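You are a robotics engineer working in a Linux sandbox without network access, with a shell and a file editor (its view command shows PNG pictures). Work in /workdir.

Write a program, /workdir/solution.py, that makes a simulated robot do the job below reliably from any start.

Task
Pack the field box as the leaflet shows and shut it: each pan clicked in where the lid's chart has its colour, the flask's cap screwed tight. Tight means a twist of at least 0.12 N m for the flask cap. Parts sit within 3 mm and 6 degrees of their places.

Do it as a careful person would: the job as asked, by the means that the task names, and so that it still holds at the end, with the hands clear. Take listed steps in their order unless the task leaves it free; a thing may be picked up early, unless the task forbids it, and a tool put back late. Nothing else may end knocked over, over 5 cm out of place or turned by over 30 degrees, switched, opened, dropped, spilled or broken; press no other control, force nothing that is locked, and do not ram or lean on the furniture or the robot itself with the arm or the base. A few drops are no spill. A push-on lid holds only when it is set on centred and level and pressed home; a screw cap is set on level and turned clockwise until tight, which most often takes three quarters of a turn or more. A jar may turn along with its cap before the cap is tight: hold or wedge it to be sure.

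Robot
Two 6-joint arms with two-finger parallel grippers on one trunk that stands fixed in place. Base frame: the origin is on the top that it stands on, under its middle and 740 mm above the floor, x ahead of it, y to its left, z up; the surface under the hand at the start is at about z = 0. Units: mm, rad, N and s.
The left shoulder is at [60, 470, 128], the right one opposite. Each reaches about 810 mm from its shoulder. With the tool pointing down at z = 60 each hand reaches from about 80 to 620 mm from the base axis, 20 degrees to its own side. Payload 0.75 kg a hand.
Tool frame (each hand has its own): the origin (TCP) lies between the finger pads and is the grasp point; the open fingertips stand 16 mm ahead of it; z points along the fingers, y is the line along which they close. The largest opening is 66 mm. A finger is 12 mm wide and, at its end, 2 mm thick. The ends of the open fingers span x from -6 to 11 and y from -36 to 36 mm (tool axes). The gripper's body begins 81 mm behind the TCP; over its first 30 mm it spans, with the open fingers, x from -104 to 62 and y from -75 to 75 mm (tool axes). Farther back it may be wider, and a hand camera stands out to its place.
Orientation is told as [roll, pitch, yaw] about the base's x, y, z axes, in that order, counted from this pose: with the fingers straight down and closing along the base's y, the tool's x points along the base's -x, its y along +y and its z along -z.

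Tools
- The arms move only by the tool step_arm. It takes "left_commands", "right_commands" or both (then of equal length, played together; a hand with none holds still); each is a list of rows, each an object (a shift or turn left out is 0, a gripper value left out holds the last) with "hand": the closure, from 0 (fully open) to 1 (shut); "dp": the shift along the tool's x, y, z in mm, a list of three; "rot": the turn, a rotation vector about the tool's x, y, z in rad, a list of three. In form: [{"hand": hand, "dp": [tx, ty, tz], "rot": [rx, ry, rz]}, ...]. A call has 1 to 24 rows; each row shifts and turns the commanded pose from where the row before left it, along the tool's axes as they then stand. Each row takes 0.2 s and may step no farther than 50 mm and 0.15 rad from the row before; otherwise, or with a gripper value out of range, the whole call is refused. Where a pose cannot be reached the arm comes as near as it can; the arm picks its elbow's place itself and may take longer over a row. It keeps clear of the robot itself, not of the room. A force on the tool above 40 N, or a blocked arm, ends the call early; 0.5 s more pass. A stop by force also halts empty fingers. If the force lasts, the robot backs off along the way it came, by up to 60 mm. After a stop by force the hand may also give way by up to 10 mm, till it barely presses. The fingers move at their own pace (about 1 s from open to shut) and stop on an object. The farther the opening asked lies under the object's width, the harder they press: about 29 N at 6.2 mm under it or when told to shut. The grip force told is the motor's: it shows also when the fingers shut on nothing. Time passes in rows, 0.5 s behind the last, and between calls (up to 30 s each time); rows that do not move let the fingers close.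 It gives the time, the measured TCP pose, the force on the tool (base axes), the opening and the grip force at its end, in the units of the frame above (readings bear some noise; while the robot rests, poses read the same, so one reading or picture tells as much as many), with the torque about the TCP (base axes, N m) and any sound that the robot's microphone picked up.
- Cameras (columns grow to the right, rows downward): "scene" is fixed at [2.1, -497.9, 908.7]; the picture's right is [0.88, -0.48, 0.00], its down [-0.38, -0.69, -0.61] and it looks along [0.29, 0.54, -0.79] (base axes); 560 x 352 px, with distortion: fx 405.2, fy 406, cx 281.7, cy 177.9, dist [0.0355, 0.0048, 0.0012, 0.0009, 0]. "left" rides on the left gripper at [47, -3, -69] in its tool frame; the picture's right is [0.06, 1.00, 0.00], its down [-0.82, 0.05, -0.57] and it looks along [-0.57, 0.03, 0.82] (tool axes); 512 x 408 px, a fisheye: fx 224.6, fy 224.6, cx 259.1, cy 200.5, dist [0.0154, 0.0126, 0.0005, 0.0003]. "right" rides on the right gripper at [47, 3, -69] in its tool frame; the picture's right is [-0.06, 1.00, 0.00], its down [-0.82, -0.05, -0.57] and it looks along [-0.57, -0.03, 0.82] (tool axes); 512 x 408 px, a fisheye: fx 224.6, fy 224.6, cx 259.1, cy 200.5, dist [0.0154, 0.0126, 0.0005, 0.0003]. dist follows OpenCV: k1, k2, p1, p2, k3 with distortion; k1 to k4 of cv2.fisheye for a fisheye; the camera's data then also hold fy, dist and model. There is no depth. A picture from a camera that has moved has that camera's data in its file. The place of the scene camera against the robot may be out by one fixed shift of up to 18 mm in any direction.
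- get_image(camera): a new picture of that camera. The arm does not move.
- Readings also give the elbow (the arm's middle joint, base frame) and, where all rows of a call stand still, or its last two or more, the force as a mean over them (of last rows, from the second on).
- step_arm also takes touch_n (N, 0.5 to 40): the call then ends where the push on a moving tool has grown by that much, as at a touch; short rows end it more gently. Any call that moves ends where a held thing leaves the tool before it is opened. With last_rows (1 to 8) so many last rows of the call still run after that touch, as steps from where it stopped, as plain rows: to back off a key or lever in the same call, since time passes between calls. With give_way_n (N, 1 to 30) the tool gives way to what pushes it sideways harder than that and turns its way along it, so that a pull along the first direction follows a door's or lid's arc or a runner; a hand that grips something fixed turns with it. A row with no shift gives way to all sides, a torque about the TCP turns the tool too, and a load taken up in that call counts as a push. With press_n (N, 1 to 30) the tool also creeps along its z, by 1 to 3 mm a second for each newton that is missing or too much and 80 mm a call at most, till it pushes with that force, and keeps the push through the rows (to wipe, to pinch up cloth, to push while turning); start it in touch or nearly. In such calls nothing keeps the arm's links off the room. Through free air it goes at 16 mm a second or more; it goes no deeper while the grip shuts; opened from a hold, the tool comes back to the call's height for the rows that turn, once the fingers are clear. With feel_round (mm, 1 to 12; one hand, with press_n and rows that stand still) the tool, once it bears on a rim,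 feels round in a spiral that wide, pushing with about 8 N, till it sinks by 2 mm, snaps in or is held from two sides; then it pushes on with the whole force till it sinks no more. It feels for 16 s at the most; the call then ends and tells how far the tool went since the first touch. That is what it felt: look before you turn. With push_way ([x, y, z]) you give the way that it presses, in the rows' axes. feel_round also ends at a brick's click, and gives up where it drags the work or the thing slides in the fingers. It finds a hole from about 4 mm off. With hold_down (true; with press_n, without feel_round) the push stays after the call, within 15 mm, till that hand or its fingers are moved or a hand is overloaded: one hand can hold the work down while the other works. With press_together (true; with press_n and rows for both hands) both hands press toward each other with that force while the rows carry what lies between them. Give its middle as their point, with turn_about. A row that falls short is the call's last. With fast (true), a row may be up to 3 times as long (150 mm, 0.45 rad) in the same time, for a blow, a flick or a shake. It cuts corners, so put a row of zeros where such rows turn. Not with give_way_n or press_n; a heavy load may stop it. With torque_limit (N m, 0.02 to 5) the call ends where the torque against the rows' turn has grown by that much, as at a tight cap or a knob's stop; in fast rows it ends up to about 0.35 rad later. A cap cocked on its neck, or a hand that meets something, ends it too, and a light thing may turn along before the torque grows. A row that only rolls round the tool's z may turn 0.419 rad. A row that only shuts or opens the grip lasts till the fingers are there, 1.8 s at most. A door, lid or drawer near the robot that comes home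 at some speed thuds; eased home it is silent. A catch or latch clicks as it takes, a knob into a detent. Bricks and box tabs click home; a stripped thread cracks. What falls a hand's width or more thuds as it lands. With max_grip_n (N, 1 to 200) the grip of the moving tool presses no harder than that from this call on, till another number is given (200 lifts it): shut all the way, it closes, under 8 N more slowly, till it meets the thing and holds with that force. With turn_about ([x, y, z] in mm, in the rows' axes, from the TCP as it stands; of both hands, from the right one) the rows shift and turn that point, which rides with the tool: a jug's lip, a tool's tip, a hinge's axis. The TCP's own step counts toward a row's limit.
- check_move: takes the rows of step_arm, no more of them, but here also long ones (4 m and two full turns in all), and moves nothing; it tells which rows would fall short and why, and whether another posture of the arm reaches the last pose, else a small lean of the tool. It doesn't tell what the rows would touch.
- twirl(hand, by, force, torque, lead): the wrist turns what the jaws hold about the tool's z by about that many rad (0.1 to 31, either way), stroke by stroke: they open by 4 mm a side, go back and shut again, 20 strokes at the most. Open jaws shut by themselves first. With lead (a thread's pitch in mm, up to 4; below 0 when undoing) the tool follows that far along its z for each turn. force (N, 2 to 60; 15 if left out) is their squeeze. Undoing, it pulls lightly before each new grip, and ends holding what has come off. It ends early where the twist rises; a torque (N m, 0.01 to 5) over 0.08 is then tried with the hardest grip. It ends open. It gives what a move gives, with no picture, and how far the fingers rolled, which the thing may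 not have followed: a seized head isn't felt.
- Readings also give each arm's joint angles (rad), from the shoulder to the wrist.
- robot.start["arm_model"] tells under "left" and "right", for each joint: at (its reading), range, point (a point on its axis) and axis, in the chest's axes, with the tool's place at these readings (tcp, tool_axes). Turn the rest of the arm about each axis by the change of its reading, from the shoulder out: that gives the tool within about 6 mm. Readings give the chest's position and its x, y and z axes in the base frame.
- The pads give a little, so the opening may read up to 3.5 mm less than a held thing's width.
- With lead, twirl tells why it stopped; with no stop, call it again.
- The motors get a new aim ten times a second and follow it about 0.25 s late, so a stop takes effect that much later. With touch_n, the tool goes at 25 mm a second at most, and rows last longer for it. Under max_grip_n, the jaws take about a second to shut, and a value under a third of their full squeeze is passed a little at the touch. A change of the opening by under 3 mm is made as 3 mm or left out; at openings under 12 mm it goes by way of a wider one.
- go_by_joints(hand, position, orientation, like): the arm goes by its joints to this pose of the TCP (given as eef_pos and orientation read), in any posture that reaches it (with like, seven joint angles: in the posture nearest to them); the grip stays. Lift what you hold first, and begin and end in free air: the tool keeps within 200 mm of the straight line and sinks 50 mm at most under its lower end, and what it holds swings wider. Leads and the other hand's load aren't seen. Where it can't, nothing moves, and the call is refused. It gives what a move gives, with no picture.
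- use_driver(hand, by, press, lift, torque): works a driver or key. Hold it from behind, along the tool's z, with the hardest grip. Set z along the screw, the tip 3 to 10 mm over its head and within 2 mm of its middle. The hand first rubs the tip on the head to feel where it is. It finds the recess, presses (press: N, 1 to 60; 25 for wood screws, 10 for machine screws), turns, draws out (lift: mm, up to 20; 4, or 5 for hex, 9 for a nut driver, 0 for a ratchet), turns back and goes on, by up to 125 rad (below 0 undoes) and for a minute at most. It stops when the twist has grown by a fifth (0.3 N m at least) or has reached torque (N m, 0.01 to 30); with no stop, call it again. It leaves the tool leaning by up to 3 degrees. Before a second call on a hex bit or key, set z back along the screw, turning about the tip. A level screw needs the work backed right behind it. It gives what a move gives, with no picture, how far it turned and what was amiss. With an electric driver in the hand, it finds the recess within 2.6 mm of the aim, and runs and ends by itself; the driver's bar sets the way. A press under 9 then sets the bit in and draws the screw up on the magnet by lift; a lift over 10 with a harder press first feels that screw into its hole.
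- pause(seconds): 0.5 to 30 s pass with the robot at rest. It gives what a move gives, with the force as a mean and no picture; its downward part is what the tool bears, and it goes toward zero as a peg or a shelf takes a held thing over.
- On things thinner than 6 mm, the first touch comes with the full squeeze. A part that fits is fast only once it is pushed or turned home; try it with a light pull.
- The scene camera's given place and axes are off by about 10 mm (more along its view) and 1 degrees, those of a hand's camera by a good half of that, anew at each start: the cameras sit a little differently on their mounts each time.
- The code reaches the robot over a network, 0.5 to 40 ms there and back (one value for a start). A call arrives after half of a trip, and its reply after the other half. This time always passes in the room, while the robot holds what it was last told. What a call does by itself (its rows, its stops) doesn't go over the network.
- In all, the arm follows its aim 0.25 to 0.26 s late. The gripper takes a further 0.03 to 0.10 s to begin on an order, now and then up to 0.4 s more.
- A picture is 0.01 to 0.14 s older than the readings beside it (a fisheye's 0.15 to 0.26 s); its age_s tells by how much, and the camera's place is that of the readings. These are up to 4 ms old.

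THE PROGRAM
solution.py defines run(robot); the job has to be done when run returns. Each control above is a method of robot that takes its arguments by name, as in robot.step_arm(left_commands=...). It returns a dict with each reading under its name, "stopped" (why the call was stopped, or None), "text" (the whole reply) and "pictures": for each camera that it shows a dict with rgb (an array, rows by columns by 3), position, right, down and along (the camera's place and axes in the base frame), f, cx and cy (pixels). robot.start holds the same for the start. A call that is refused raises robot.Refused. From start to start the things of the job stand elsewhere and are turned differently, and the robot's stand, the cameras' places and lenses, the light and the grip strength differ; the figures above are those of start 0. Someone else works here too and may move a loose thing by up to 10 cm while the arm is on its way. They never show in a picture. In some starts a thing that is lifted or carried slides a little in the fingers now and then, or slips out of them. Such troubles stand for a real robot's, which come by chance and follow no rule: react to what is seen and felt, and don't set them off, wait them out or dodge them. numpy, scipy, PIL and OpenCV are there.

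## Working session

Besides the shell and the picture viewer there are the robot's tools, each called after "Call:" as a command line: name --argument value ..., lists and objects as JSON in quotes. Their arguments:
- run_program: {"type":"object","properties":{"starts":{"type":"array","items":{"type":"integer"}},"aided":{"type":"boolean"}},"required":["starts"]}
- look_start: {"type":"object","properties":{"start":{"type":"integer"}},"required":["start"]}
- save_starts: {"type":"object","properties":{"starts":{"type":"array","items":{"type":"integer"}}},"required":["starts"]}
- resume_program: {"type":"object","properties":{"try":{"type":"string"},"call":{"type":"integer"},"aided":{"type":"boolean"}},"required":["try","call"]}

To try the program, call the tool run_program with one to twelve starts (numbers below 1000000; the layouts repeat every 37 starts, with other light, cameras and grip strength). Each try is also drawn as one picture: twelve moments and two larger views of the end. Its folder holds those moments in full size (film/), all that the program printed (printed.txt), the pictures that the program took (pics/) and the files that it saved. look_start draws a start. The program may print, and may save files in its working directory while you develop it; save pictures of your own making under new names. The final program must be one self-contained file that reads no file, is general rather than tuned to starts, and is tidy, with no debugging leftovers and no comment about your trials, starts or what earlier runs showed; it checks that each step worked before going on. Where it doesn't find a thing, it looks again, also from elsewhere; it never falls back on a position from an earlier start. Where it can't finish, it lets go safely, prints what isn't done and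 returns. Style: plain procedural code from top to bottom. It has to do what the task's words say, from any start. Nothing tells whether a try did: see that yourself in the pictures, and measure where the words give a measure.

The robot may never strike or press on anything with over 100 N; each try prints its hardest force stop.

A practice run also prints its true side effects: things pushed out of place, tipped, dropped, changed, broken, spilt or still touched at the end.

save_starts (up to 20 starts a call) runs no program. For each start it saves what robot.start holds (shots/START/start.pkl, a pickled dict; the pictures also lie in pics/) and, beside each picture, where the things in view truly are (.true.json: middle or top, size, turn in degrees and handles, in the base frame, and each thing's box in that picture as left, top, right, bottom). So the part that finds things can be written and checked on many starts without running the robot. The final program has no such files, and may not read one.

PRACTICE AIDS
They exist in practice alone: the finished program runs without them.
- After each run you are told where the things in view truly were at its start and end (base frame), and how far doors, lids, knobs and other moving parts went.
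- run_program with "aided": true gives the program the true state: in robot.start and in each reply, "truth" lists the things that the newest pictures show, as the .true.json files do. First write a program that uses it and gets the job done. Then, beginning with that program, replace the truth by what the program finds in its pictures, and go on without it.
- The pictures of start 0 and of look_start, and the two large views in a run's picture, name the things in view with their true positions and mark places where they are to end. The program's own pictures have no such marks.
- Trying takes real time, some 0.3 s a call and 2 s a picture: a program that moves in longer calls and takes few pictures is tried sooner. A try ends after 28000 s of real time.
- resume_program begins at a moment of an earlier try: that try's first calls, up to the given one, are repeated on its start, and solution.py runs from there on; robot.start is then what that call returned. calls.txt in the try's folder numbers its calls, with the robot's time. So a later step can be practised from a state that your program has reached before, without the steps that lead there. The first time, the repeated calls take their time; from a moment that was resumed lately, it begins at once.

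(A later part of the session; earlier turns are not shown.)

```bash
cd /workdir && cat src/b_vision.py
```

```text
# ------------------------------------------------------------------ seeing

FINGER_UP = np.array([0.199, 0.436, -1])
FINGER_DOWN = np.array([-0.353, 0.095, -1])


def finger_corners(opening):
    """For each finger the ends of its tip and the edges that rise from them."""
    for side in (1, -1):
        mirror = np.array([1, side, 1])
        yield (side, mirror * [9.1, opening / 2 + 1.7, 0], mirror * FINGER_UP,
               mirror * [-0.8, opening / 2, 0], mirror * FINGER_DOWN)


def finger_marks(opening):
    marks = []
    for side, outer, up, inner, down in finger_corners(opening):
        lines = np.vstack([along(outer + 30 * up, outer + 2 * up, 10),
                           along(inner + [7.5, 0, 0], inner + [1.5, 0, 0], 6),
                           along(inner + 2 * down, inner + 35 * down, 10)])
        marks.append(lines * [1, 1, 1, side, side, side])
    return np.vstack(marks)


def view_of(hand, picture, reply):
    rgb = np.asarray(picture["rgb"], np.float32)
    return {"hand": hand, "lens": {k: picture[k] for k in ("f", "fy", "cx", "cy", "dist")},
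            "rgb": rgb, "grey": np.log(rgb.mean(2) + 4), "opening": reply[hand + "_width"],
            "joints": read_joints(hand, reply)}


def look(hand):
    return view_of(hand, W["robot"].get_image(camera=hand)["pictures"][hand], W["reply"])


def tips_in(view, state=None):
    hand = view["hand"]
    return forward(shoulder_of(hand, state), view["joints"] + offsets(hand, state))


def camera_in(view):
    return tips_in(view) @ W[view["hand"]]["mount"]


def find_mount(hand, views):
    """Finds where the camera sits on the hand from the outlines of the fingers."""
    picture = W["robot"].start["pictures"][hand]
    axes = Rotation.from_matrix(np.array([picture[k] for k in ("right", "down", "along")]).T).as_matrix()
    given = inv(read_pose(hand, W["robot"].start)) @ pose(axes, picture["position"])
    shifts = np.array(list(itertools.product(np.arange(-18, 18.1, 1.5), repeat=3)))
    score = 0
    for view in views:
        marks = finger_marks(view["opening"])
        normals = line_pixels(view["lens"], moved(inv(given), marks))[1]
        pixels = project(view["lens"], apply(inv(given), marks[:, :3] - shifts[:, None]))
        grey = cv2.GaussianBlur(view["grey"], (0, 0), 1.5)
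        score += np.clip(sample(grey, pixels + 2 * normals) - sample(grey, pixels - 2 * normals), -0.2, 0.3).mean(1)

    def mount(x):
        return shifted(given @ pose(turned(x[3:])), x[:3])

    def marks_at(x, view):
        return moved(inv(mount(x)), finger_marks(view["opening"]))

    x = np.r_[shifts[score.argmax()], 0, 0, 0]
    for reach in (2.5, 1.5, 1.0):
        seen = [trace(v["lens"], np.sqrt(v["rgb"].mean(2)), marks_at(x, v), reach) for v in views]
        x = solve(lambda y: np.concatenate([line_errors(v["lens"], marks_at(y, v), found)[contrast > 0.15]
                                            for v, (found, contrast) in zip(views, seen)]),
                  x, [5, 5, 6, 0.008, 0.008, 0.008], 0.4)[0]
    W[hand]["mount"] = mount(x)


def open_pixels(view):
    """A mask of the picture without the fingers and the dark border."""
    if "open" not in view:
        lens, camera = view["lens"], inv(W[view["hand"]]["mount"])
        mask = np.zeros(view["grey"].shape, np.uint8)
        cv2.circle(mask, (int(lens["cx"]), int(lens["cy"])), 246, 1, -1)
        rise = np.linspace(0, 1, 20)[:, None]
        for side, outer, up, inner, down in finger_corners(view["opening"]):
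            rim = np.vstack([(outer + 75 * rise * up)[::-1], inner + 95 * rise * down])
            pixels = np.vstack([project(lens, apply(camera, rim)), [[lens["cx"] + side * 400, 500]]])
            cv2.fillPoly(mask, [np.round(pixels).astype(np.int32)], 0)
        view["open"] = cv2.erode(mask, np.ones((7, 7), np.uint8), borderValue=0).astype(np.float32)
    return view["open"]


def hidden(eye, points, solids):
    """Which points lie behind one of the solids, seen from the eye."""
    behind = np.zeros(len(points), bool)
    for _, T, half in solids:
        start, ends = apply(inv(T), eye), apply(inv(T), points)
        a, b = (-half - start) / (ends - start + 1e-9), (half - start) / (ends - start + 1e-9)
        enters, leaves = np.minimum(a, b).max(1), np.maximum(a, b).min(1)
        behind |= (enters < leaves) & (enters < 1) & (leaves > 0)
    return behind


def in_sight(view, camera, points, solids=()):
    pixels = project(view["lens"], apply(inv(camera), points))
    return (sample(open_pixels(view), pixels) > 0.99) & ~hidden(camera[:3, 3], points, solids)


def balanced(view):
    """The picture without its colour cast."""
    if "balanced" not in view:
        pixels = cv2.blur(view["rgb"], (3, 3))[open_pixels(view) > 0] + 3
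        pixels = pixels[pixels.max(1) < 252]
        pixels = pixels[pixels.min(1) >= np.percentile(pixels.min(1), 90)]
        view["balanced"] = (view["rgb"] + 3) / np.median(pixels / pixels.mean(1, keepdims=True), 0)
    return view["balanced"]


def hue_axis(hue):
    return np.cos(np.radians(hue - np.array([0, 120, 240], np.float32))) / 1.5


def likeness(rgb, white, colour):
    """How well each pixel has a colour, from 0 to 1."""
    hue, saturations, values = colour
    top = rgb.max(-1) + 1e-3
    result = 1
    for measure, (low, high) in ((1 - rgb.min(-1) / top, saturations), (top / white, values)):
        result = result * np.clip(0.5 + np.minimum(measure - low if low else 1, high - measure) / 0.08, 0, 1)
    if hue is not None:
        off = np.arctan2(rgb @ hue_axis(hue + 90), rgb @ hue_axis(hue))
        result = result * np.clip(2 - abs(off) / 0.12, 0, 1)
    return result


def contrast_image(view, colour):
    """An image that is darker on things of this colour than round them."""
    rgb = balanced(view)
    weights = np.full(3, 1 / 3) if colour[0] is None else -hue_axis(colour[0])
    return rgb @ weights.astype(np.float32) / np.percentile(rgb[::4, ::4], 85)


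# --------------------------------------------------------------- searching

MAP_STEP = 1.25


def map_of(view, centre, reach, level):
    """The picture laid onto a level plane round a point, as a map whose rows follow y."""
    x, y = (c + np.arange(-reach, reach, MAP_STEP) for c in centre[:2])
    points = np.stack(np.broadcast_arrays(x[None], y[:, None], level), -1)
    camera = camera_in(view)
    pixels = project(view["lens"], apply(inv(camera), points)).astype(np.float32)
    rgb, seen = (cv2.remap(image, pixels, None, cv2.INTER_LINEAR) for image in (balanced(view), open_pixels(view)))
    seen = (seen > 0.99) & (norm(points[..., :2] - camera[:2, 3], axis=-1) < 1.5 * camera[2, 3])
    solids = [s for s in furniture() if s[0] in ("leaflet", "base")]
    if W["lid"] is not None:
        solids.append(solid("lid", lid_pose(W["lid"]), -136, 136, -151, 3, -3, LID_DEPTH + 3))
    coarse = points[::4, ::4]
    behind = hidden(camera[:3, 3], coarse.reshape(-1, 3), solids).reshape(coarse.shape[:2])
    seen &= ~behind.repeat(4, 0).repeat(4, 1)[:len(y), :len(x)]
    rgb = cv2.GaussianBlur(rgb, (0, 0), 0.7)
    white = cv2.blur(cv2.dilate(rgb.min(2) * seen, np.ones((45, 45))), (11, 11))
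    white = np.maximum(white, 0.75 * np.percentile(balanced(view)[::4, ::4].min(2), 97))
    return {"x": x, "y": y, "rgb": rgb, "white": white, "seen": seen}


def ridges_in(plan):
    """Thin bright lines on a plain ground, from -1 to 1."""
    grey, rgb = np.log(plan["rgb"].mean(2) + 1), cv2.GaussianBlur(plan["rgb"], (0, 0), 2)
    ridges = cv2.GaussianBlur(grey, (0, 0), 0.9) - cv2.GaussianBlur(grey, (0, 0), 3)
    return np.clip(ridges / 0.03, -1, 1) * (rgb.max(2) < 1.2 * rgb.min(2))


def search(plan, image, unseen, pattern, yaws):
    """For each yaw the best score of a pattern on a map with its x, y and yaw, the best first."""
    image = np.where(plan["seen"], image, unseen).astype(np.float32)
    half = int(norm(np.vstack(pattern)[:, :2], axis=1).max() / MAP_STEP) + 2
    matches = []
    for yaw in yaws:
        kernel = np.zeros((2 * half + 1,) * 2, np.float32)
        for points, sign in zip(pattern, (1, -1)):
            cells = np.round(points @ rot_z(yaw).T / MAP_STEP).astype(int) + half
            np.add.at(kernel, (cells[:, 1], cells[:, 0]), sign / max(len(points), 1))
        _, score, _, (i, j) = cv2.minMaxLoc(cv2.filter2D(image, -1, kernel, borderType=cv2.BORDER_REPLICATE))
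        matches.append((score, plan["x"][i], plan["y"][j], yaw))
    return sorted(matches, reverse=True)


def search_tray(view):
    """The score and pose of the tray under the camera."""
    plan = map_of(view, camera_in(view)[:3, 3], 260, 12)
    rim = cv2.GaussianBlur(likeness(plan["rgb"], plan["white"], TRAY_RIM), (0, 0), 1.5)
    pattern = [lines(outline(-x, x, -y, y, 0, 8, 15))[0] for x, y in (TRAY_HALF, TRAY_HALF - 8)]
    score, *place = search(plan, rim, 0, pattern, np.radians(np.arange(-90, 90, 2)))[0]
    return score, flat(*place)


def badge_share(view, T, points, colour):
    """How many of the points of a part at T have a colour. Hidden ones count a little."""
    camera, points = camera_in(view), apply(T, points)
    rgb = sample(balanced(view), project(view["lens"], apply(inv(camera), points)))
    return np.where(in_sight(view, camera, points), likeness(rgb, 255, colour), 0.25).mean()


def find_part(view, plan, name):
    """How well a part is seen on a map of a picture, from 0 to 1, and its pose."""
    part, best, tried = PARTS[name], (0, None), []
    period = 2 * PI / part["turns"]
    for x, y in W["wrong"].get(name, [])[1:]:
        plan = dict(plan, seen=plan["seen"] & (np.hypot(plan["x"] - x, plan["y"][:, None] - y) > 20))
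    if part["colour"] is None:
        image, unseen = ridges_in(plan), 0
    else:
        image, unseen = likeness(plan["rgb"], plan["white"], part["colour"]), 0.3
        if (image * plan["seen"]).sum() < 50:
            return best
    for score, x, y, yaw in search(plan, image, unseen, part["pattern"],
                                   np.arange(0, period, min(0.2, 6 / part["size"][0]))):
        if score < 0.5 or len(tried) == 5 or best[0] > 0.9:
            break
        if all(np.hypot(x - a, y - b) > 10 or abs(wrap(yaw - c, period)) > 0.45 for a, b, c in tried):
            tried.append((x, y, yaw))
            for shift in [(0, 0, 0)] + part.get("repeats", []):
                T, share = fit_lying(view, name, flat(x, y, yaw, support([x, y, 0])) @ flat(*shift))
                if "badge" in part:
                    share *= min(1, 0.6 + 0.8 * badge_share(view, T, *part["badge"]))
                best = max(best, (0.7 * share + 0.3 * score, T), key=first)
    return best


# ----------------------------------------------------------------- fitting

def part_features(view, name, eye, on_dark, scale=1):
    """Groups of (marks, image, is a ridge) that a part shows to an eye in its own frame."""
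    part = PARTS[name]
    if on_dark and "edges_on_dark" in part:
        return [(part["edges_on_dark"], view["grey"], False)]
    groups = [(part[kind], view["grey"], kind == "ridges") for kind in ("edges", "ridges") if kind in part]
    if "body" in part:
        groups.append((silhouette(part["body"] * scale, eye), contrast_image(view, part["colour"]), False))
    return groups


def fit(lens, groups, seen_from, y, reaches):
    """Fits a pose with six standard normal parameters to the lines in a picture.

    Returns the parameters, their information, and how many marks were met.
    """
    def errors(y):
        T = seen_from(y)
        return np.concatenate([line_errors(lens, moved(T, marks), found)[contrast > 0.02]
                               for (marks, _, _), (found, contrast) in zip(groups, traced)])

    for reach in reaches:
        traced = [trace(lens, image, moved(seen_from(y), marks), reach, ridge) for marks, image, ridge in groups]
        y, info = solve(errors, y, np.ones(6), reach / 2.5)
    middle = apply(seen_from(y), np.vstack([g[0] for g in groups])[:, :3].mean(0))
    return y, info, (abs(errors(y)) < max(0.6, 0.75 * lens["f"] / norm(middle))).sum()


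def best_shift(lens, groups, seen_from, reach):
    """The level shift of the marks, up to `reach`, with which they meet a picture's lines best."""
    shifts = grid(-reach, reach, -reach, reach, spacing=1.2)
    score = 0
    for marks, image, ridge in groups:
        marks = moved(seen_from, marks)
        across = line_pixels(lens, marks)[1] * lens["f"] / norm(marks[:, :3], axis=1, keepdims=True)
        pixels = project(lens, marks[:, :3] + (shifts @ seen_from[:3, :3].T)[:, None])
        image = cv2.GaussianBlur(image, (0, 0), 1.0)
        before, after = (sample(image, pixels + s * across) for s in ((-2.5, 2.5) if ridge else (-1, 1)))
        response = sample(image, pixels) - np.maximum(before, after) if ridge else after - before
        score += np.clip(response / 0.1, 0, 1).sum(1)
    return shifts[(score * (1 - 0.1 * (norm(shifts, axis=1) / reach) ** 2)).argmax()]


def in_view(view, T, groups, solids):
    """The groups, in a frame at T, without the marks that are hidden."""
    groups = [(marks[in_sight(view, camera_in(view), apply(T, marks[:, :3]), solids)], image, ridge)
              for marks, image, ridge in groups]
    return [g for g in groups if len(g[0])]


def fit_part(view, name, T, spread, reaches=(5, 3, 1.5), held=False):
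    """Fits a part near the pose T. Returns its pose and the share of its marks that were met.

    `spread` is how far it may be off, in its own axes or, if it is held, in the hand's.
    """
    camera, share, scale = camera_in(view), 0, 1
    middle = pose((inv(T) @ tips_in(view))[:3, :3] if held else None, (0, 0, PARTS[name]["size"][2] / 2))
    if held and name == "sponge":
        scale = np.where(abs(middle[:3, 1]) > 0.7, (view["opening"] - 1.5) / np.array(PARTS[name]["size"]), 1)
    start, y, on_dark = T @ middle, np.zeros(6), not held and support(T[:3, 3]) != TRAY_FLOOR

    def placed(y):
        return start @ from_vector(y * spread) @ inv(middle)

    for reaches in (reaches, reaches[1:]):
        groups = part_features(view, name, apply(inv(placed(y)), camera[:3, 3]), on_dark, scale)
        total = sum(len(g[0]) for g in groups)
        groups = in_view(view, placed(y), groups, lid_solids() + covers(name))
        if not groups:
            return T, 0
        y, _, met = fit(view["lens"], groups, lambda y: inv(camera) @ placed(y), y, reaches)
        share = met / max(sum(len(g[0]) for g in groups), 0.4 * total)
    return placed(y), share


def fit_lying(view, name, T):
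    """Fits a part that lies near the pose T. One that has fallen may lie on top of something, or aslant."""
    if name == "brush" and (W["rests"] is None or norm((T - W["rests"])[:2, 3]) < 40):
        T = raised(T, REST_HEIGHT)
    depth = 0.5 if name == "brush" or camera_in(view)[2, 3] > 200 else 2
    found, share = fit_part(view, name, T, [5, 5, depth, 0.01, 0.01, 0.3])
    if name in W["fallen"]:
        other, more = fit_part(view, name, T, [6, 6, 10, 0.2, 0.2, 0.3])
        if more > share + 0.1 and other[2, 3] > T[2, 3] - 3:
            return other, more
    return levelled(found), share


def covers(name):
    """The packed parts that may hide a part, but for pans from each other."""
    return [s for other in W["boxed"] if other != name and not (other in PANS and name in PANS)
            for s in part_solids(other, place_of(other), 0.5 if other in PANS else 2.5)]


def box_features(view):
    """The ribs, walls and packed parts that should be in plain sight, in the box's frame."""
    box, held = box_pose(), W[view["hand"]]["held"]
    eye = apply(inv(box), camera_in(view)[:3, 3])
    solids = lid_solids() + (part_solids(held[0], tips_in(view) @ held[1], 3) if held else [])
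    facing = ((eye - WALL_FEET[:, :3]) * np.cross(WALL_FEET[:, 3:], [0, 0, 1])).sum(1) > 0.3 * eye[2]
    ribs, walls = (marks[norm(marks[:, :2] - eye[:2], axis=1) < 2 * eye[2]] for marks in (RIBS, WALL_FEET[facing]))
    groups = in_view(view, box, [(ribs, view["grey"], True), (walls, view["grey"], False)],
                     sum((part_solids(name, place_of(name), 2.5) for name in W["boxed"]), solids))
    for name, T in W["boxed"].items():
        if norm(T[:2, 3] - eye[:2]) < 2 * eye[2]:
            features = [(moved(T, marks[::2]), image, ridge)
                        for marks, image, ridge in part_features(view, name, apply(inv(T), eye), True)]
            groups += in_view(view, box, features, solids + covers(name))
    return groups


def fit_box(view, place=None):
    """Fits the box in a picture, where it was last seen or at a new x, y and yaw.

    Returns the share of its marks that were met, the pose of the fingertips in its frame, and
    W["state"] and W["spread"] as this fit would refine them.
    """
    state, spread, mount = W["state"], W["spread"].copy(), W[view["hand"]]["mount"]
    spread[18:, 18:] += np.diag([0.4, 0.4, 0.002] if place is None else [20, 20, 0.1]) ** 2
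    if place is not None:
        state = np.r_[state[:18], place]
    known, W["state"] = W["state"], state
    groups = box_features(view)
    W["state"] = known
    total = sum(len(g[0]) for g in groups)
    if total < 20:
        return 0, None, state, spread
    expected = inv(box_pose(state)) @ tips_in(view)
    slopes = np.stack([to_vector(inv(expected) @ inv(box_pose(state + d)) @ tips_in(view, state + d)) / 1e-5
                       for d in np.eye(len(state)) * 1e-5], 1)
    root = np.linalg.cholesky(slopes @ spread @ slopes.T + np.diag([1, 1, 0.7, 0.004, 0.004, 0.005]) ** 2)
    start = shifted(expected, -best_shift(view["lens"], groups, inv(expected @ mount), 12))
    y, info, met = fit(view["lens"], groups, lambda y: inv(expected @ from_vector(root @ y) @ mount),
                       inv(root) @ to_vector(inv(expected) @ start), (4, 3, 2, 1.4))
    note("  box", int(met), total, y, place)  #dev
    gain = spread @ slopes.T @ inv(root).T
    return (met / max(total, 30 if place is None else 70), expected @ from_vector(root @ y), state + gain @ y,
            spread - gain @ (np.eye(6) - inv(np.eye(6) + info / 2)) @ gain.T)


def box_guesses(view, centre, yaws):
    """Places at which a picture may show the box: by the pattern of its ribs, then by its packed parts."""
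    lid, W["lid"] = W["lid"], None
    floor, tops = map_of(view, centre, 290, 7), map_of(view, centre, 290, 18)
    W["lid"] = lid
    yield search(floor, ridges_in(floor), 0, lines(RIBS), yaws)[0][1:]
    for name in W["boxed"]:
        quality, T = find_part(view, tops, name)
        if quality > 0.7 and name != "cap":
            box = same_way_round(name, T, place_of(name)) @ inv(W["boxed"][name])
            yield np.r_[box[:2, 3], yaw_of(box)]


def find_box(view, centre=None, yaws=None):
    """Finds the box in a picture, and refines the arm's offsets and the box's place with it.

    Returns the box's pose as this arm sees it, or None.
    """
    best = (0,)
    if centre is None:
        best, centre, yaws = fit_box(view), W["state"][18:20], W["state"][20] + np.radians(np.arange(-40, 41, 2))
    if best[0] < 0.8:
        for place in box_guesses(view, centre, yaws):
            other = fit_box(view, place)
            best = other if other[0] > best[0] + 0.07 else best
            if best[0] >= 0.8:
                break
    if best[0] < 0.65:
        return None
    W["state"], W["spread"] = best[2:]
    return tips_in(view) @ inv(best[1])
```

```bash
cd /workdir && cat src/c_plan.py src/d_motion.py
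```

```text
# ---------------------------------------------------------------- planning

OPEN_WIDTH, PAD_MIDDLE, REACH, RELAY_COST = 66.0, 3.5, 599.0, 7.0
EXITS = np.vstack([[0, 0, 35], ring(0, 0, 30, 30, 8)[:, :3], ring(0, 0, 20, 55, 8)[:, :3]])


def shell(x0, x1, y0, y1, z0, z1, spacing=14):
    points = grid(x0, x1, y0, y1, z0, z1, spacing)
    return points[(np.isclose(points, [x0, y0, z0]) | np.isclose(points, [x1, y1, z1])).any(1)]


HAND_BODY = np.vstack([shell(-20, 20, -76, 76, -113, -88), shell(38, 62, -16, 16, -108, -80),
                       shell(-116, -58, -21, 21, -155, -108), shell(-58, 25, -30, 30, -150, -113, 20),
                       shell(-35, 35, -35, 35, -240, -150, 24)])
FINGER_SPAN = grid(-35, 35, -63, 63, -53, -53, 18)


@functools.lru_cache(maxsize=64)
def hand_points(opening):
    """Points on the fingers and the gripper's body, in the frame of the fingertips."""
    points = [HAND_BODY]
    for h in (0, 3, 7, 12, 18, 25, 33, 42, 52, 63, 75):
        k = min(h, 63)
        rim = grid(-1 - 0.4 * k, 9.5 + 0.35 * k, opening / 2 + 0.09 * k, opening / 2 + 2 + 0.43 * k, -h, -h, 5 + h / 4)
        points += [rim, rim * [1, -1, 1]]
    return np.vstack(points)


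def obstacles(skip=()):
    """All that an arm has to keep clear of, but for the things named."""
    solids, box = furniture(), box_pose()
    if W["lid"] is not None:
        solids += [(name, T, half + 3) for name, T, half in lid_solids()]
        solids += [solid("floor", box, -133, 133, -73, 73, 0, 7)]
        solids += [solid("box", box, *block) for block in (
            (-133, 133, -73, -70, 0, 13), (-133, 133, 70, 78, 0, 15), (-133, -130, -73, 73, 0, 13),
            (130, 133, -73, 73, 0, 13), (25, 31, 11.5, 17.5, 0, 31), (-123.5, -117.5, 11.5, 17.5, 0, 31),
            (25, 28, -61, -44, 0, 17), (-119, -116, -61, -44, 0, 17),
            (-20.5, -14.5, -61.5, -43.5, 0, 16), (-76.5, -70.5, -61.5, -43.5, 0, 16))]
    for name in [*W["loose"], *W["boxed"]]:
        solids += part_solids(name, place_of(name))
    return [s for s in solids if s[0] not in skip]


def distances(cloud, solids):
    """How near each point is to a solid, up to 40 mm."""
    least = np.full(len(cloud), 40.0)
    low, high = cloud.min(0), cloud.max(0)
    for _, T, half in solids:
        extent = abs(T[:3, :3]) @ half + 40
        if (T[:3, 3] + extent > low).all() and (T[:3, 3] - extent < high).all():
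            outside = abs((cloud - T[:3, 3]) @ T[:3, :3]) - half
            least = np.minimum(least, norm(np.maximum(outside, 0), axis=1) + np.minimum(outside.max(1), 0))
    return least


def room_at_base(hand, T):
    """How far the hand is outside the zone that the robot keeps clear round the arm's own base."""
    fingers, wrist = apply(T, FINGER_SPAN), apply(T, [0, 0, -150])
    out = [norm((points - shoulder_of(hand))[..., :2], axis=-1) for points in (fingers, wrist)]
    return min((out[0] - 103 + 0.3 * np.maximum(0, fingers[:, 2] - 70)).min(), out[1] - 150)


def clearances(hand, angles, points, solids):
    """For each set of joint angles, how near the points on the hand and the forearm come to a solid."""
    rooms = []
    for q in angles:
        elbow, wrist, T = arm_points(shoulder_of(hand), q)
        cloud = np.vstack([apply(T, points), np.linspace(elbow, wrist, 12) - [0, 0, 28]])
        low = cloud[:, 2] < T[2, 3] + 45
        rooms.append(min(room_at_base(hand, T),
                         *(distances(half, solids).min() for half in (cloud[low], cloud[~low]) if len(half))))
    return np.array(rooms)


def stretch(hand, T):
    return norm(apply(T, [0, 0, -WRIST_TO_TCP - TCP_TO_TIP]) - shoulder_of(hand))


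def within_reach(hand, T):
    q = joints_for(hand, T) - offsets(hand)
    return stretch(hand, T) < REACH and (q > JOINT_LOW).all() and (q < JOINT_HIGH).all()


def part_points(name):
    x, y, z = np.array(PARTS[name]["size"]) / [2, 2, 1]
    return shell(-x, x, -y, y, 0, z, 11)


def rise_of(name):
    """How far the hand goes straight up from a part's place before it may go sideways."""
    part = PARTS[name]
    return max(part["entry"] + 8, part["size"][2] - part["hold"] + 5)


def way_out(hand, start, points, solids, room=6):
    """How awkward it is to get from a tight pose to a roomy one, and that pose."""
    best = (np.inf, None)
    for shift in EXITS:
        way = [shifted(start, share * shift) for share in (0.3, 0.65, 1)]
        if within_reach(hand, way[-1]):
            rooms = clearances(hand, [joints_for(hand, P) for P in way], points, solids)
            lack = max(0, *([min(room, 6), 10, 18] - rooms))
            if rooms.min() > min(0, room):
                best = min(best, (lack ** 2 / 30 + norm(shift[:2]) / 200, way[-1]), key=first)
            if lack == 0:
                break
    return best


def way_in(hand, name, T, G, opening, solids):
    """How awkward it is to come down to a part at T with the grip G, and the roomy pose to come from."""
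    poses = [raised(T @ G, share * rise_of(name)) for share in (0.05, 0.5, 1)]
    if not all(within_reach(hand, P) for P in poses):
        return np.inf, None
    points = hand_points(opening)
    room = clearances(hand, [joints_for(hand, P) for P in poses], points, solids).min()
    if room < 0.5:
        return np.inf, None
    cost, gate = way_out(hand, poses[-1], np.vstack([points, apply(inv(G), part_points(name))]), solids, room)
    return cost + max(0, 6 - room) ** 2 / 8 + (max(0, stretch(hand, poses[0]) - 560) / 22) ** 2, gate


@functools.lru_cache(maxsize=None)
def grips_of(name):
    """The ways to hold a part, the plainest first: (cost, pose of the fingertips in the part's frame, width)."""
    part, grips = PARTS[name], []
    for (axis, place, across, cost), lean, roll, lift in itertools.product(
            part["grips"], np.radians([0, 10, -10, 20, -20, 30, -30, 37, -37]), np.radians([0, 15, -15, 30, -30]), (0, 3)):
        height = part["hold"] + lift + 4 * abs(np.sin(lean)) + abs(np.sin(roll)) * (across / 2 - 2)
        cost += (lean / 0.25) ** 2 + (roll / 0.15) ** 2 + lift
        if (roll == 0 or across < 20 and abs(lean) < 0.4) and (name != "brush" or roll == lift == 0):
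            for yaw in np.arange(0, 2 * PI, PI / 6 if name == "cap" else PI) + (1 - axis) * PI / 2:
                G = pose(rot_z(yaw) @ DOWN @ rot_x(roll) @ rot_y(lean), (place, 0, height))
                grips.append((cost, G @ pose(t=(-PAD_MIDDLE, 0, 0)), across))
    return sorted(grips, key=first)


def seats_of(name):
    """The poses in the box's frame in which a part is rightly packed."""
    turns = PARTS[name]["turns"]
    return [W["seats"][name] @ flat(0, 0, 2 * PI * k / turns) for k in range(turns)]


def round_part(name):
    """The obstacles to taking or putting a part: all but itself and what it lies on."""
    under = {"brush": ["rests"], "cap": ["flask"] if "flask" in W["boxed"] else []}
    return obstacles([name, "table", "floor"] + under.get(name, []))


def wrist_cost(hand, a, b):
    return 0.15 * abs(joints_for(hand, a)[5] - joints_for(hand, b)[5])


def best_seat(hand, name, G, across, start, solids):
    """The cost and the seat of the best way to pack a part that is held with the grip G."""
    return min(((way_in(hand, name, box_pose() @ seat, G, across + 5, solids)[0]
                 + wrist_cost(hand, start, box_pose() @ seat @ G), seat) for seat in seats_of(name)), key=first)


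def free_spots(name):
    """Poses in which a part can be laid down in the open, those between the arms first."""
    solids, points = obstacles((name, "table")), part_points(name)
    spots = sorted(grid(90, 450, -390, 390, spacing=30),
                   key=lambda p: max(norm(p[:2] - SHOULDER[hand][:2]) for hand in HANDS))
    for spot in spots:
        for yaw in np.arange(0, 2 * PI / min(2, PARTS[name]["turns"]), PI / 4):
            T = flat(*spot[:2], yaw, support(spot))
            if distances(apply(T, points), solids).min() > 14:
                yield T


def plan_move(name):
    """The hand, grip and width to take a part with, and whether it has to be laid down on the way.

    Returns them with the spot to lay it on, or with None if it can go straight to its seat.
    """
    T, solids = place_of(name), round_part(name)
    takes, puts, direct = [], [], (np.inf,)
    for hand in HANDS:
        for index, (cost, G, across) in enumerate(grips_of(name)):
            if cost < direct[0]:
                take = cost + W["failed"].get((name, hand, index), 0) + way_in(hand, name, T, G, across + 9, solids)[0]
                put = best_seat(hand, name, G, across, T @ G, solids)[0] if cost < 7 else np.inf
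                takes.append((take, hand, index, G, across))
                puts.append((cost + put, hand, index, G, across))
                direct = min(direct, (take + put, hand, index, G, across, None), key=first)
    takes, puts = (sorted((way for way in ways if way[0] < np.inf), key=first)[:6] for ways in (takes, puts))
    best = direct
    if takes and puts:
        least = takes[0][0] + puts[0][0] + RELAY_COST
        for spot in itertools.islice(free_spots(name), 160):
            if best[0] < least + 1.5:
                break
            lay, lift = (min(((way[0] + way_in(way[1], name, spot, way[3], way[4] + 9, solids)[0], *way[1:])
                              for way in ways), key=first) for ways in (takes, puts))
            best = min(best, (lay[0] + lift[0] + RELAY_COST, *lay[1:], spot), key=first)
    note("plan", name, best[0], direct[0], best[1:3], to_vector(best[3]) if best[0] < np.inf else None, best[-1] if best[-1] is None or best[0] == np.inf else best[-1][:3, 3])  #dev
    if best[0] == np.inf:
        raise Trouble("no arm can take the %s to its place" % name)
    return best[1:]


def between(hand, a, b, stride):
    """Joint angles evenly spaced from a to b, with the hand's places about `stride` apart."""
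    way = max(norm(pose_at(hand, a)[:3, 3] - pose_at(hand, b)[:3, 3]), abs(b - a)[[0, 3, 4, 5]].max() * 320,
              abs(b - a)[[1, 2]].max() * 150)
    return list(np.linspace(a, b, int(way / stride) + 2)[1:])


def at_height(hand, q, height):
    """The joint angles with the fingertips raised to a height, drawn in if that is out of reach."""
    T = pose_at(hand, q)
    T = raised(T, max(0, height - T[2, 3]))
    inward = unit((shoulder_of(hand) - T[:3, 3]) * [1, 1, 0])
    while stretch(hand, T) > REACH - 4:
        T = shifted(T, 3 * inward)
    raised_angles = joints_for(hand, T)
    raised_angles[5] = q[5] + wrap(raised_angles[5] - q[5])
    return raised_angles


def find_path(hand, start, goal, points, solids):
    """Joint angles that lead from start to goal clear of the solids, as low as they can."""
    def room_on(stops):
        path = [q for a, b in zip(stops, stops[1:]) for q in between(hand, a, b, 20)]
        places = np.array([pose_at(hand, q)[:3, 3] for q in path])
        wanted = np.minimum(20, np.min([room + 0.08 * norm(places - pose_at(hand, q)[:3, 3], axis=1) - 1.5
                                        for q, room in zip((start, goal), ends)], 0))
        return (clearances(hand, path, points, solids) - wanted).min()

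    ends = np.minimum(20, clearances(hand, [start, goal], points, solids))
    routes = [[start, goal]]
    for height in (55, 80, 120, 165, 200, 240):
        a, b = at_height(hand, start, height), at_height(hand, goal, height)
        routes += [[start, a, b, goal], [start, a, np.r_[b[:5], a[5]], b, goal], [start, a, np.r_[a[:5], b[5]], b, goal]]
    generator = np.random.default_rng(0)
    for _ in range(60):
        a, b = (at_height(hand, q, generator.uniform(100, 260)) for q in (start, goal))
        a, b = (np.clip(q + generator.normal(size=6) * [0.1, 0.1, 0.1, 0, 0.1, 0.4], JOINT_LOW, JOINT_HIGH) for q in (a, b))
        routes.append([start, a, b, goal])
    best = (-np.inf, None)
    for stops in routes:
        best = max(best, (room_on(stops), stops), key=first)
        if best[0] >= 0:
            break
    note("path", [r is best[1] for r in routes].index(True), best[0], ends)  #dev
    if best[0] < -12:
        raise Trouble("no free way for the %s arm" % hand)
    return [q for a, b in zip(best[1], best[1][1:]) if abs(a - b).max() > 1e-3 for q in between(hand, a, b, 40) + [b]]


# ------------------------------------------------------------------ moving

# About how far each soft joint trails its command, and how far it yields to a torque of 1 N m.
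PLAY = np.array([3.5, 11, 8, 3, 3, 1.5]) * 1e-3
YIELD = np.array([13, 2.1, 2.4, 25, 15, 25]) * 1e-3
MOST_SAG = 0.07


def opening_of(hand):
    return W["reply"][hand + "_width"]


def force_on(hand):
    return np.array(W["reply"].get(hand + "_mean force") or W["reply"][hand + "_wrist_force"])


def step(hand, rows, **options):
    """Plays rows on one hand, notes the sounds, and returns why the call stopped early, if it did."""
    try:
        W["reply"] = W["robot"].step_arm(**{hand + "_commands": rows}, **options)
    except W["robot"].Refused as refusal:
        raise Trouble("a move of the %s arm was refused: %s" % (hand, refusal))
    lines = W["reply"]["text"].splitlines()
    heard = [line for line in lines if line.startswith("heard")]
    W["sounds"] += heard
    stopped = W["reply"]["stopped"] or next((line for line in lines if "short by" in line), None)
    if heard or stopped: note("step", heard, stopped)  #dev
    if stopped:
        W[hand]["aim"] = forward(SHOULDER[hand], read_joints(hand, W["reply"]) + W[hand]["sag"])
    return stopped


def check_hold(hand):
    held = W[hand]["held"]
    if held and ("left the tool" in (W["reply"]["stopped"] or "") or opening_of(hand) < W[hand]["across"] / 2):
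        W[hand]["held"] = None
        W["fallen"].add(held[0])
        mark_missing(held[0], tips(hand)[:3, 3])
        raise Trouble("the %s slipped out of the fingers" % held[0])


def aimed_joints(hand):
    return backward(SHOULDER[hand], W[hand]["aim"]) + offsets(hand)


def command(hand, angles, stride=45, rest=1, **options):
    """Aims the joints at a list of angles in turn. Returns why the arm stopped early, if it did."""
    moves, aim = [], W[hand]["aim"]
    for q in angles:
        here, aim = aim, forward(SHOULDER[hand], q - offsets(hand))
        move = to_vector(TIP @ inv(here) @ aim @ inv(TIP))
        count = int(max(norm(move[:3]) / stride, norm(move[3:]) / 0.145)) + 1
        moves += [np.r_[turned(move[3:] * i / count).T @ move[:3], move[3:]] / count for i in range(count)]
    moves += [np.zeros(6)] * rest
    for batch in (moves[k:k + 24] for k in range(0, len(moves), 24)):
        stopped = step(hand, [{"dp": move[:3].tolist(), "rot": move[3:].tolist()} for move in batch], **options)
        if not stopped:
            W[hand]["aim"] = functools.reduce(np.matmul, map(from_vector, batch), W[hand]["aim"] @ inv(TIP)) @ TIP
        check_hold(hand)
        if stopped:
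            return stopped
    return None


def move_through(hand, angles, learn=(0.4, 0.25), **options):
    """Takes the joints through a list of angles, with the lead that their sag and their play need.

    Both are learnt anew, by these shares, from where the joints come to rest.
    """
    sag, play, start = W[hand]["sag"], W[hand]["play"], joints(hand)
    ways = np.clip(wrap(np.diff([start, *angles], axis=0)) / 0.001, -1, 1)
    for k in range(1, len(ways)):
        ways[k] = np.where(ways[k] == 0, ways[k - 1], ways[k])
    stopped = command(hand, np.array(angles) + sag + ways * play, **options)
    if learn and not stopped:
        lack, went = wrap(angles[-1] - joints(hand)), wrap(joints(hand) - start)
        lack = np.where((abs(went) > 0.002) | (abs(lack) > 0.002), lack, 0)
        W[hand]["sag"] = np.clip(sag + learn[0] * lack, -MOST_SAG, MOST_SAG)
        W[hand]["play"] = np.clip(play + learn[1] * lack * ways[-1], 0.6 * PLAY, 1.7 * PLAY)
    return stopped


def move_to(hand, goal, **options):
    """Takes the fingertips straight to a pose nearby."""
    here = tips(hand)
    shift, turn = goal[:3, 3] - here[:3, 3], turn_of(goal[:3, :3] @ here[:3, :3].T)
    shares = np.linspace(0, 1, int(max(norm(shift) / 25, norm(turn) / 0.14)) + 2)[1:]
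    return move_through(hand, [joints_for(hand, pose(turned(s * turn) @ here[:3, :3], here[:3, 3] + s * shift))
                               for s in shares], **options)


def miss_of(T, goal, point):
    return np.r_[apply(T, point) - apply(goal, point), turn_of(T[:3, :3] @ goal[:3, :3].T)]


def slopes_at(hand, point):
    """How a point of the hand shifts, and the hand turns, with each joint."""
    q = joints(hand)
    return np.stack([miss_of(pose_at(hand, q + d), tips(hand), point) / 1e-5 for d in np.eye(6) * 1e-5], 1)


def nudge(hand, goal, point=(0, 0, 0), **options):
    """A small step that brings a point of the hand to its place at the goal pose.

    It is made with the joints that have least play, as long as the hand hardly tilts by that.
    """
    scales = np.array([0.2, 0.2, 0.8, 0.015, 0.015, 0.008])
    miss, slopes = miss_of(tips(hand), goal, point) / scales, slopes_at(hand, point) / scales[:, None]
    for used in ([3, 4, 5], [0, 3, 4, 5], [1, 3, 4, 5], [0, 1, 3, 4, 5]):
        change = np.zeros(6)
        change[used] = np.linalg.lstsq(slopes[:, used], -miss, rcond=None)[0]
        if abs(miss + slopes @ change).max() < 0.8 and abs(change).max() < 0.03:
            return move_through(hand, [joints(hand) + change], **options)
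    return move_to(hand, goal, **options)


def settle(hand, goal, tolerance, point=(0, 0, 0), tries=6, headroom=1.0):
    """Nudges the hand until the point is within a sideways tolerance of its goal, or a little above it."""
    for attempt in range(tries + 1):
        miss = miss_of(tips(hand), goal, point)
        note("  settle", miss * [1, 1, 1, 57.3, 57.3, 57.3], W[hand]["sag"][:3] * 1e3, W[hand]["play"][:3] * 1e3)  #dev
        if norm(miss[:2]) < tolerance and abs(miss[2] - headroom) < max(1, tolerance) + headroom and norm(miss[3:]) < 0.012 + 0.01 * tolerance:
            return True
        if attempt == tries or nudge(hand, goal, point):
            return False


def bear(hand, force, point, stance):
    """Moves the aim so that a point of the hand, which rests on something, pushes down that much more.

    The joints that would twist the hand are steered back to the angles of `stance`.
    """
    torques = -slopes_at(hand, point)[2] * force / 1000
    drift = (joints(hand) - stance) * [1, 0, 0, 1, 0, 1]
    return command(hand, [aimed_joints(hand) + YIELD * torques - 0.8 * drift], stride=4, rest=2)


def lower(hand, goal, point=(0, 0, 0), limit=5.0):
    """Goes down to a pose until the hand is there or rests on something. Returns how far above it ends."""
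    learnt, idle = {key: W[hand][key] for key in ("sag", "play")}, force_on(hand)[2]
    for _ in range(12):
        height = miss_of(tips(hand), goal, point)[2]
        if height < 0.3 or force_on(hand)[2] - idle > limit:
            break
        stopped = nudge(hand, raised(goal, max(-0.7, height - 5)), point, rest=2)
        note("  lower", miss_of(tips(hand), goal, point) * DEG, force_on(hand))  #dev
        if stopped:
            break
    W[hand].update(learnt)
    return miss_of(tips(hand), goal, point)[2]


def relax(hand):
    """Takes the push off the hand where it stands."""
    command(hand, [joints(hand) + W[hand]["sag"]])


def carried_points(hand):
    points, held = hand_points(opening_of(hand)), W[hand]["held"]
    if held:
        points = np.vstack([points, apply(held[1], part_points(held[0]))])
    return points


def back_off(hand, rise, solids):
    """Goes straight up, and then to where there is room."""
    above, points = raised(tips(hand), rise), carried_points(hand)
    gate = way_out(hand, above, points, solids, clearances(hand, [joints(hand)], points, solids)[0] - 1)[1]
    move_to(hand, above, rest=int(gate is None), learn=0)
    if gate is not None:
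        move_to(hand, gate)


def travel(hand, goal, short=0):
    """Takes the fingertips to a pose through free air, or stops so far short of it."""
    path = find_path(hand, joints(hand), joints_for(hand, goal), carried_points(hand), obstacles())
    while path and norm((pose_at(hand, path[-1]) - goal)[:3, 3]) < short:
        path.pop()
    if path:
        stopped = move_through(hand, path, learn=(0.8, 0))
        if stopped or norm((tips(hand) - pose_at(hand, path[-1]))[:3, 3]) > 25:
            W[hand]["sag"] = np.zeros(6)
            W[hand]["aim"] = read_pose(hand, W["reply"])
            raise Trouble("the %s arm did not get where it should: %s" % (hand, stopped))


def set_fingers(hand, opening, **options):
    step(hand, [{"hand": float(np.clip(1 - opening / OPEN_WIDTH, 0, 1))}], **options)
```

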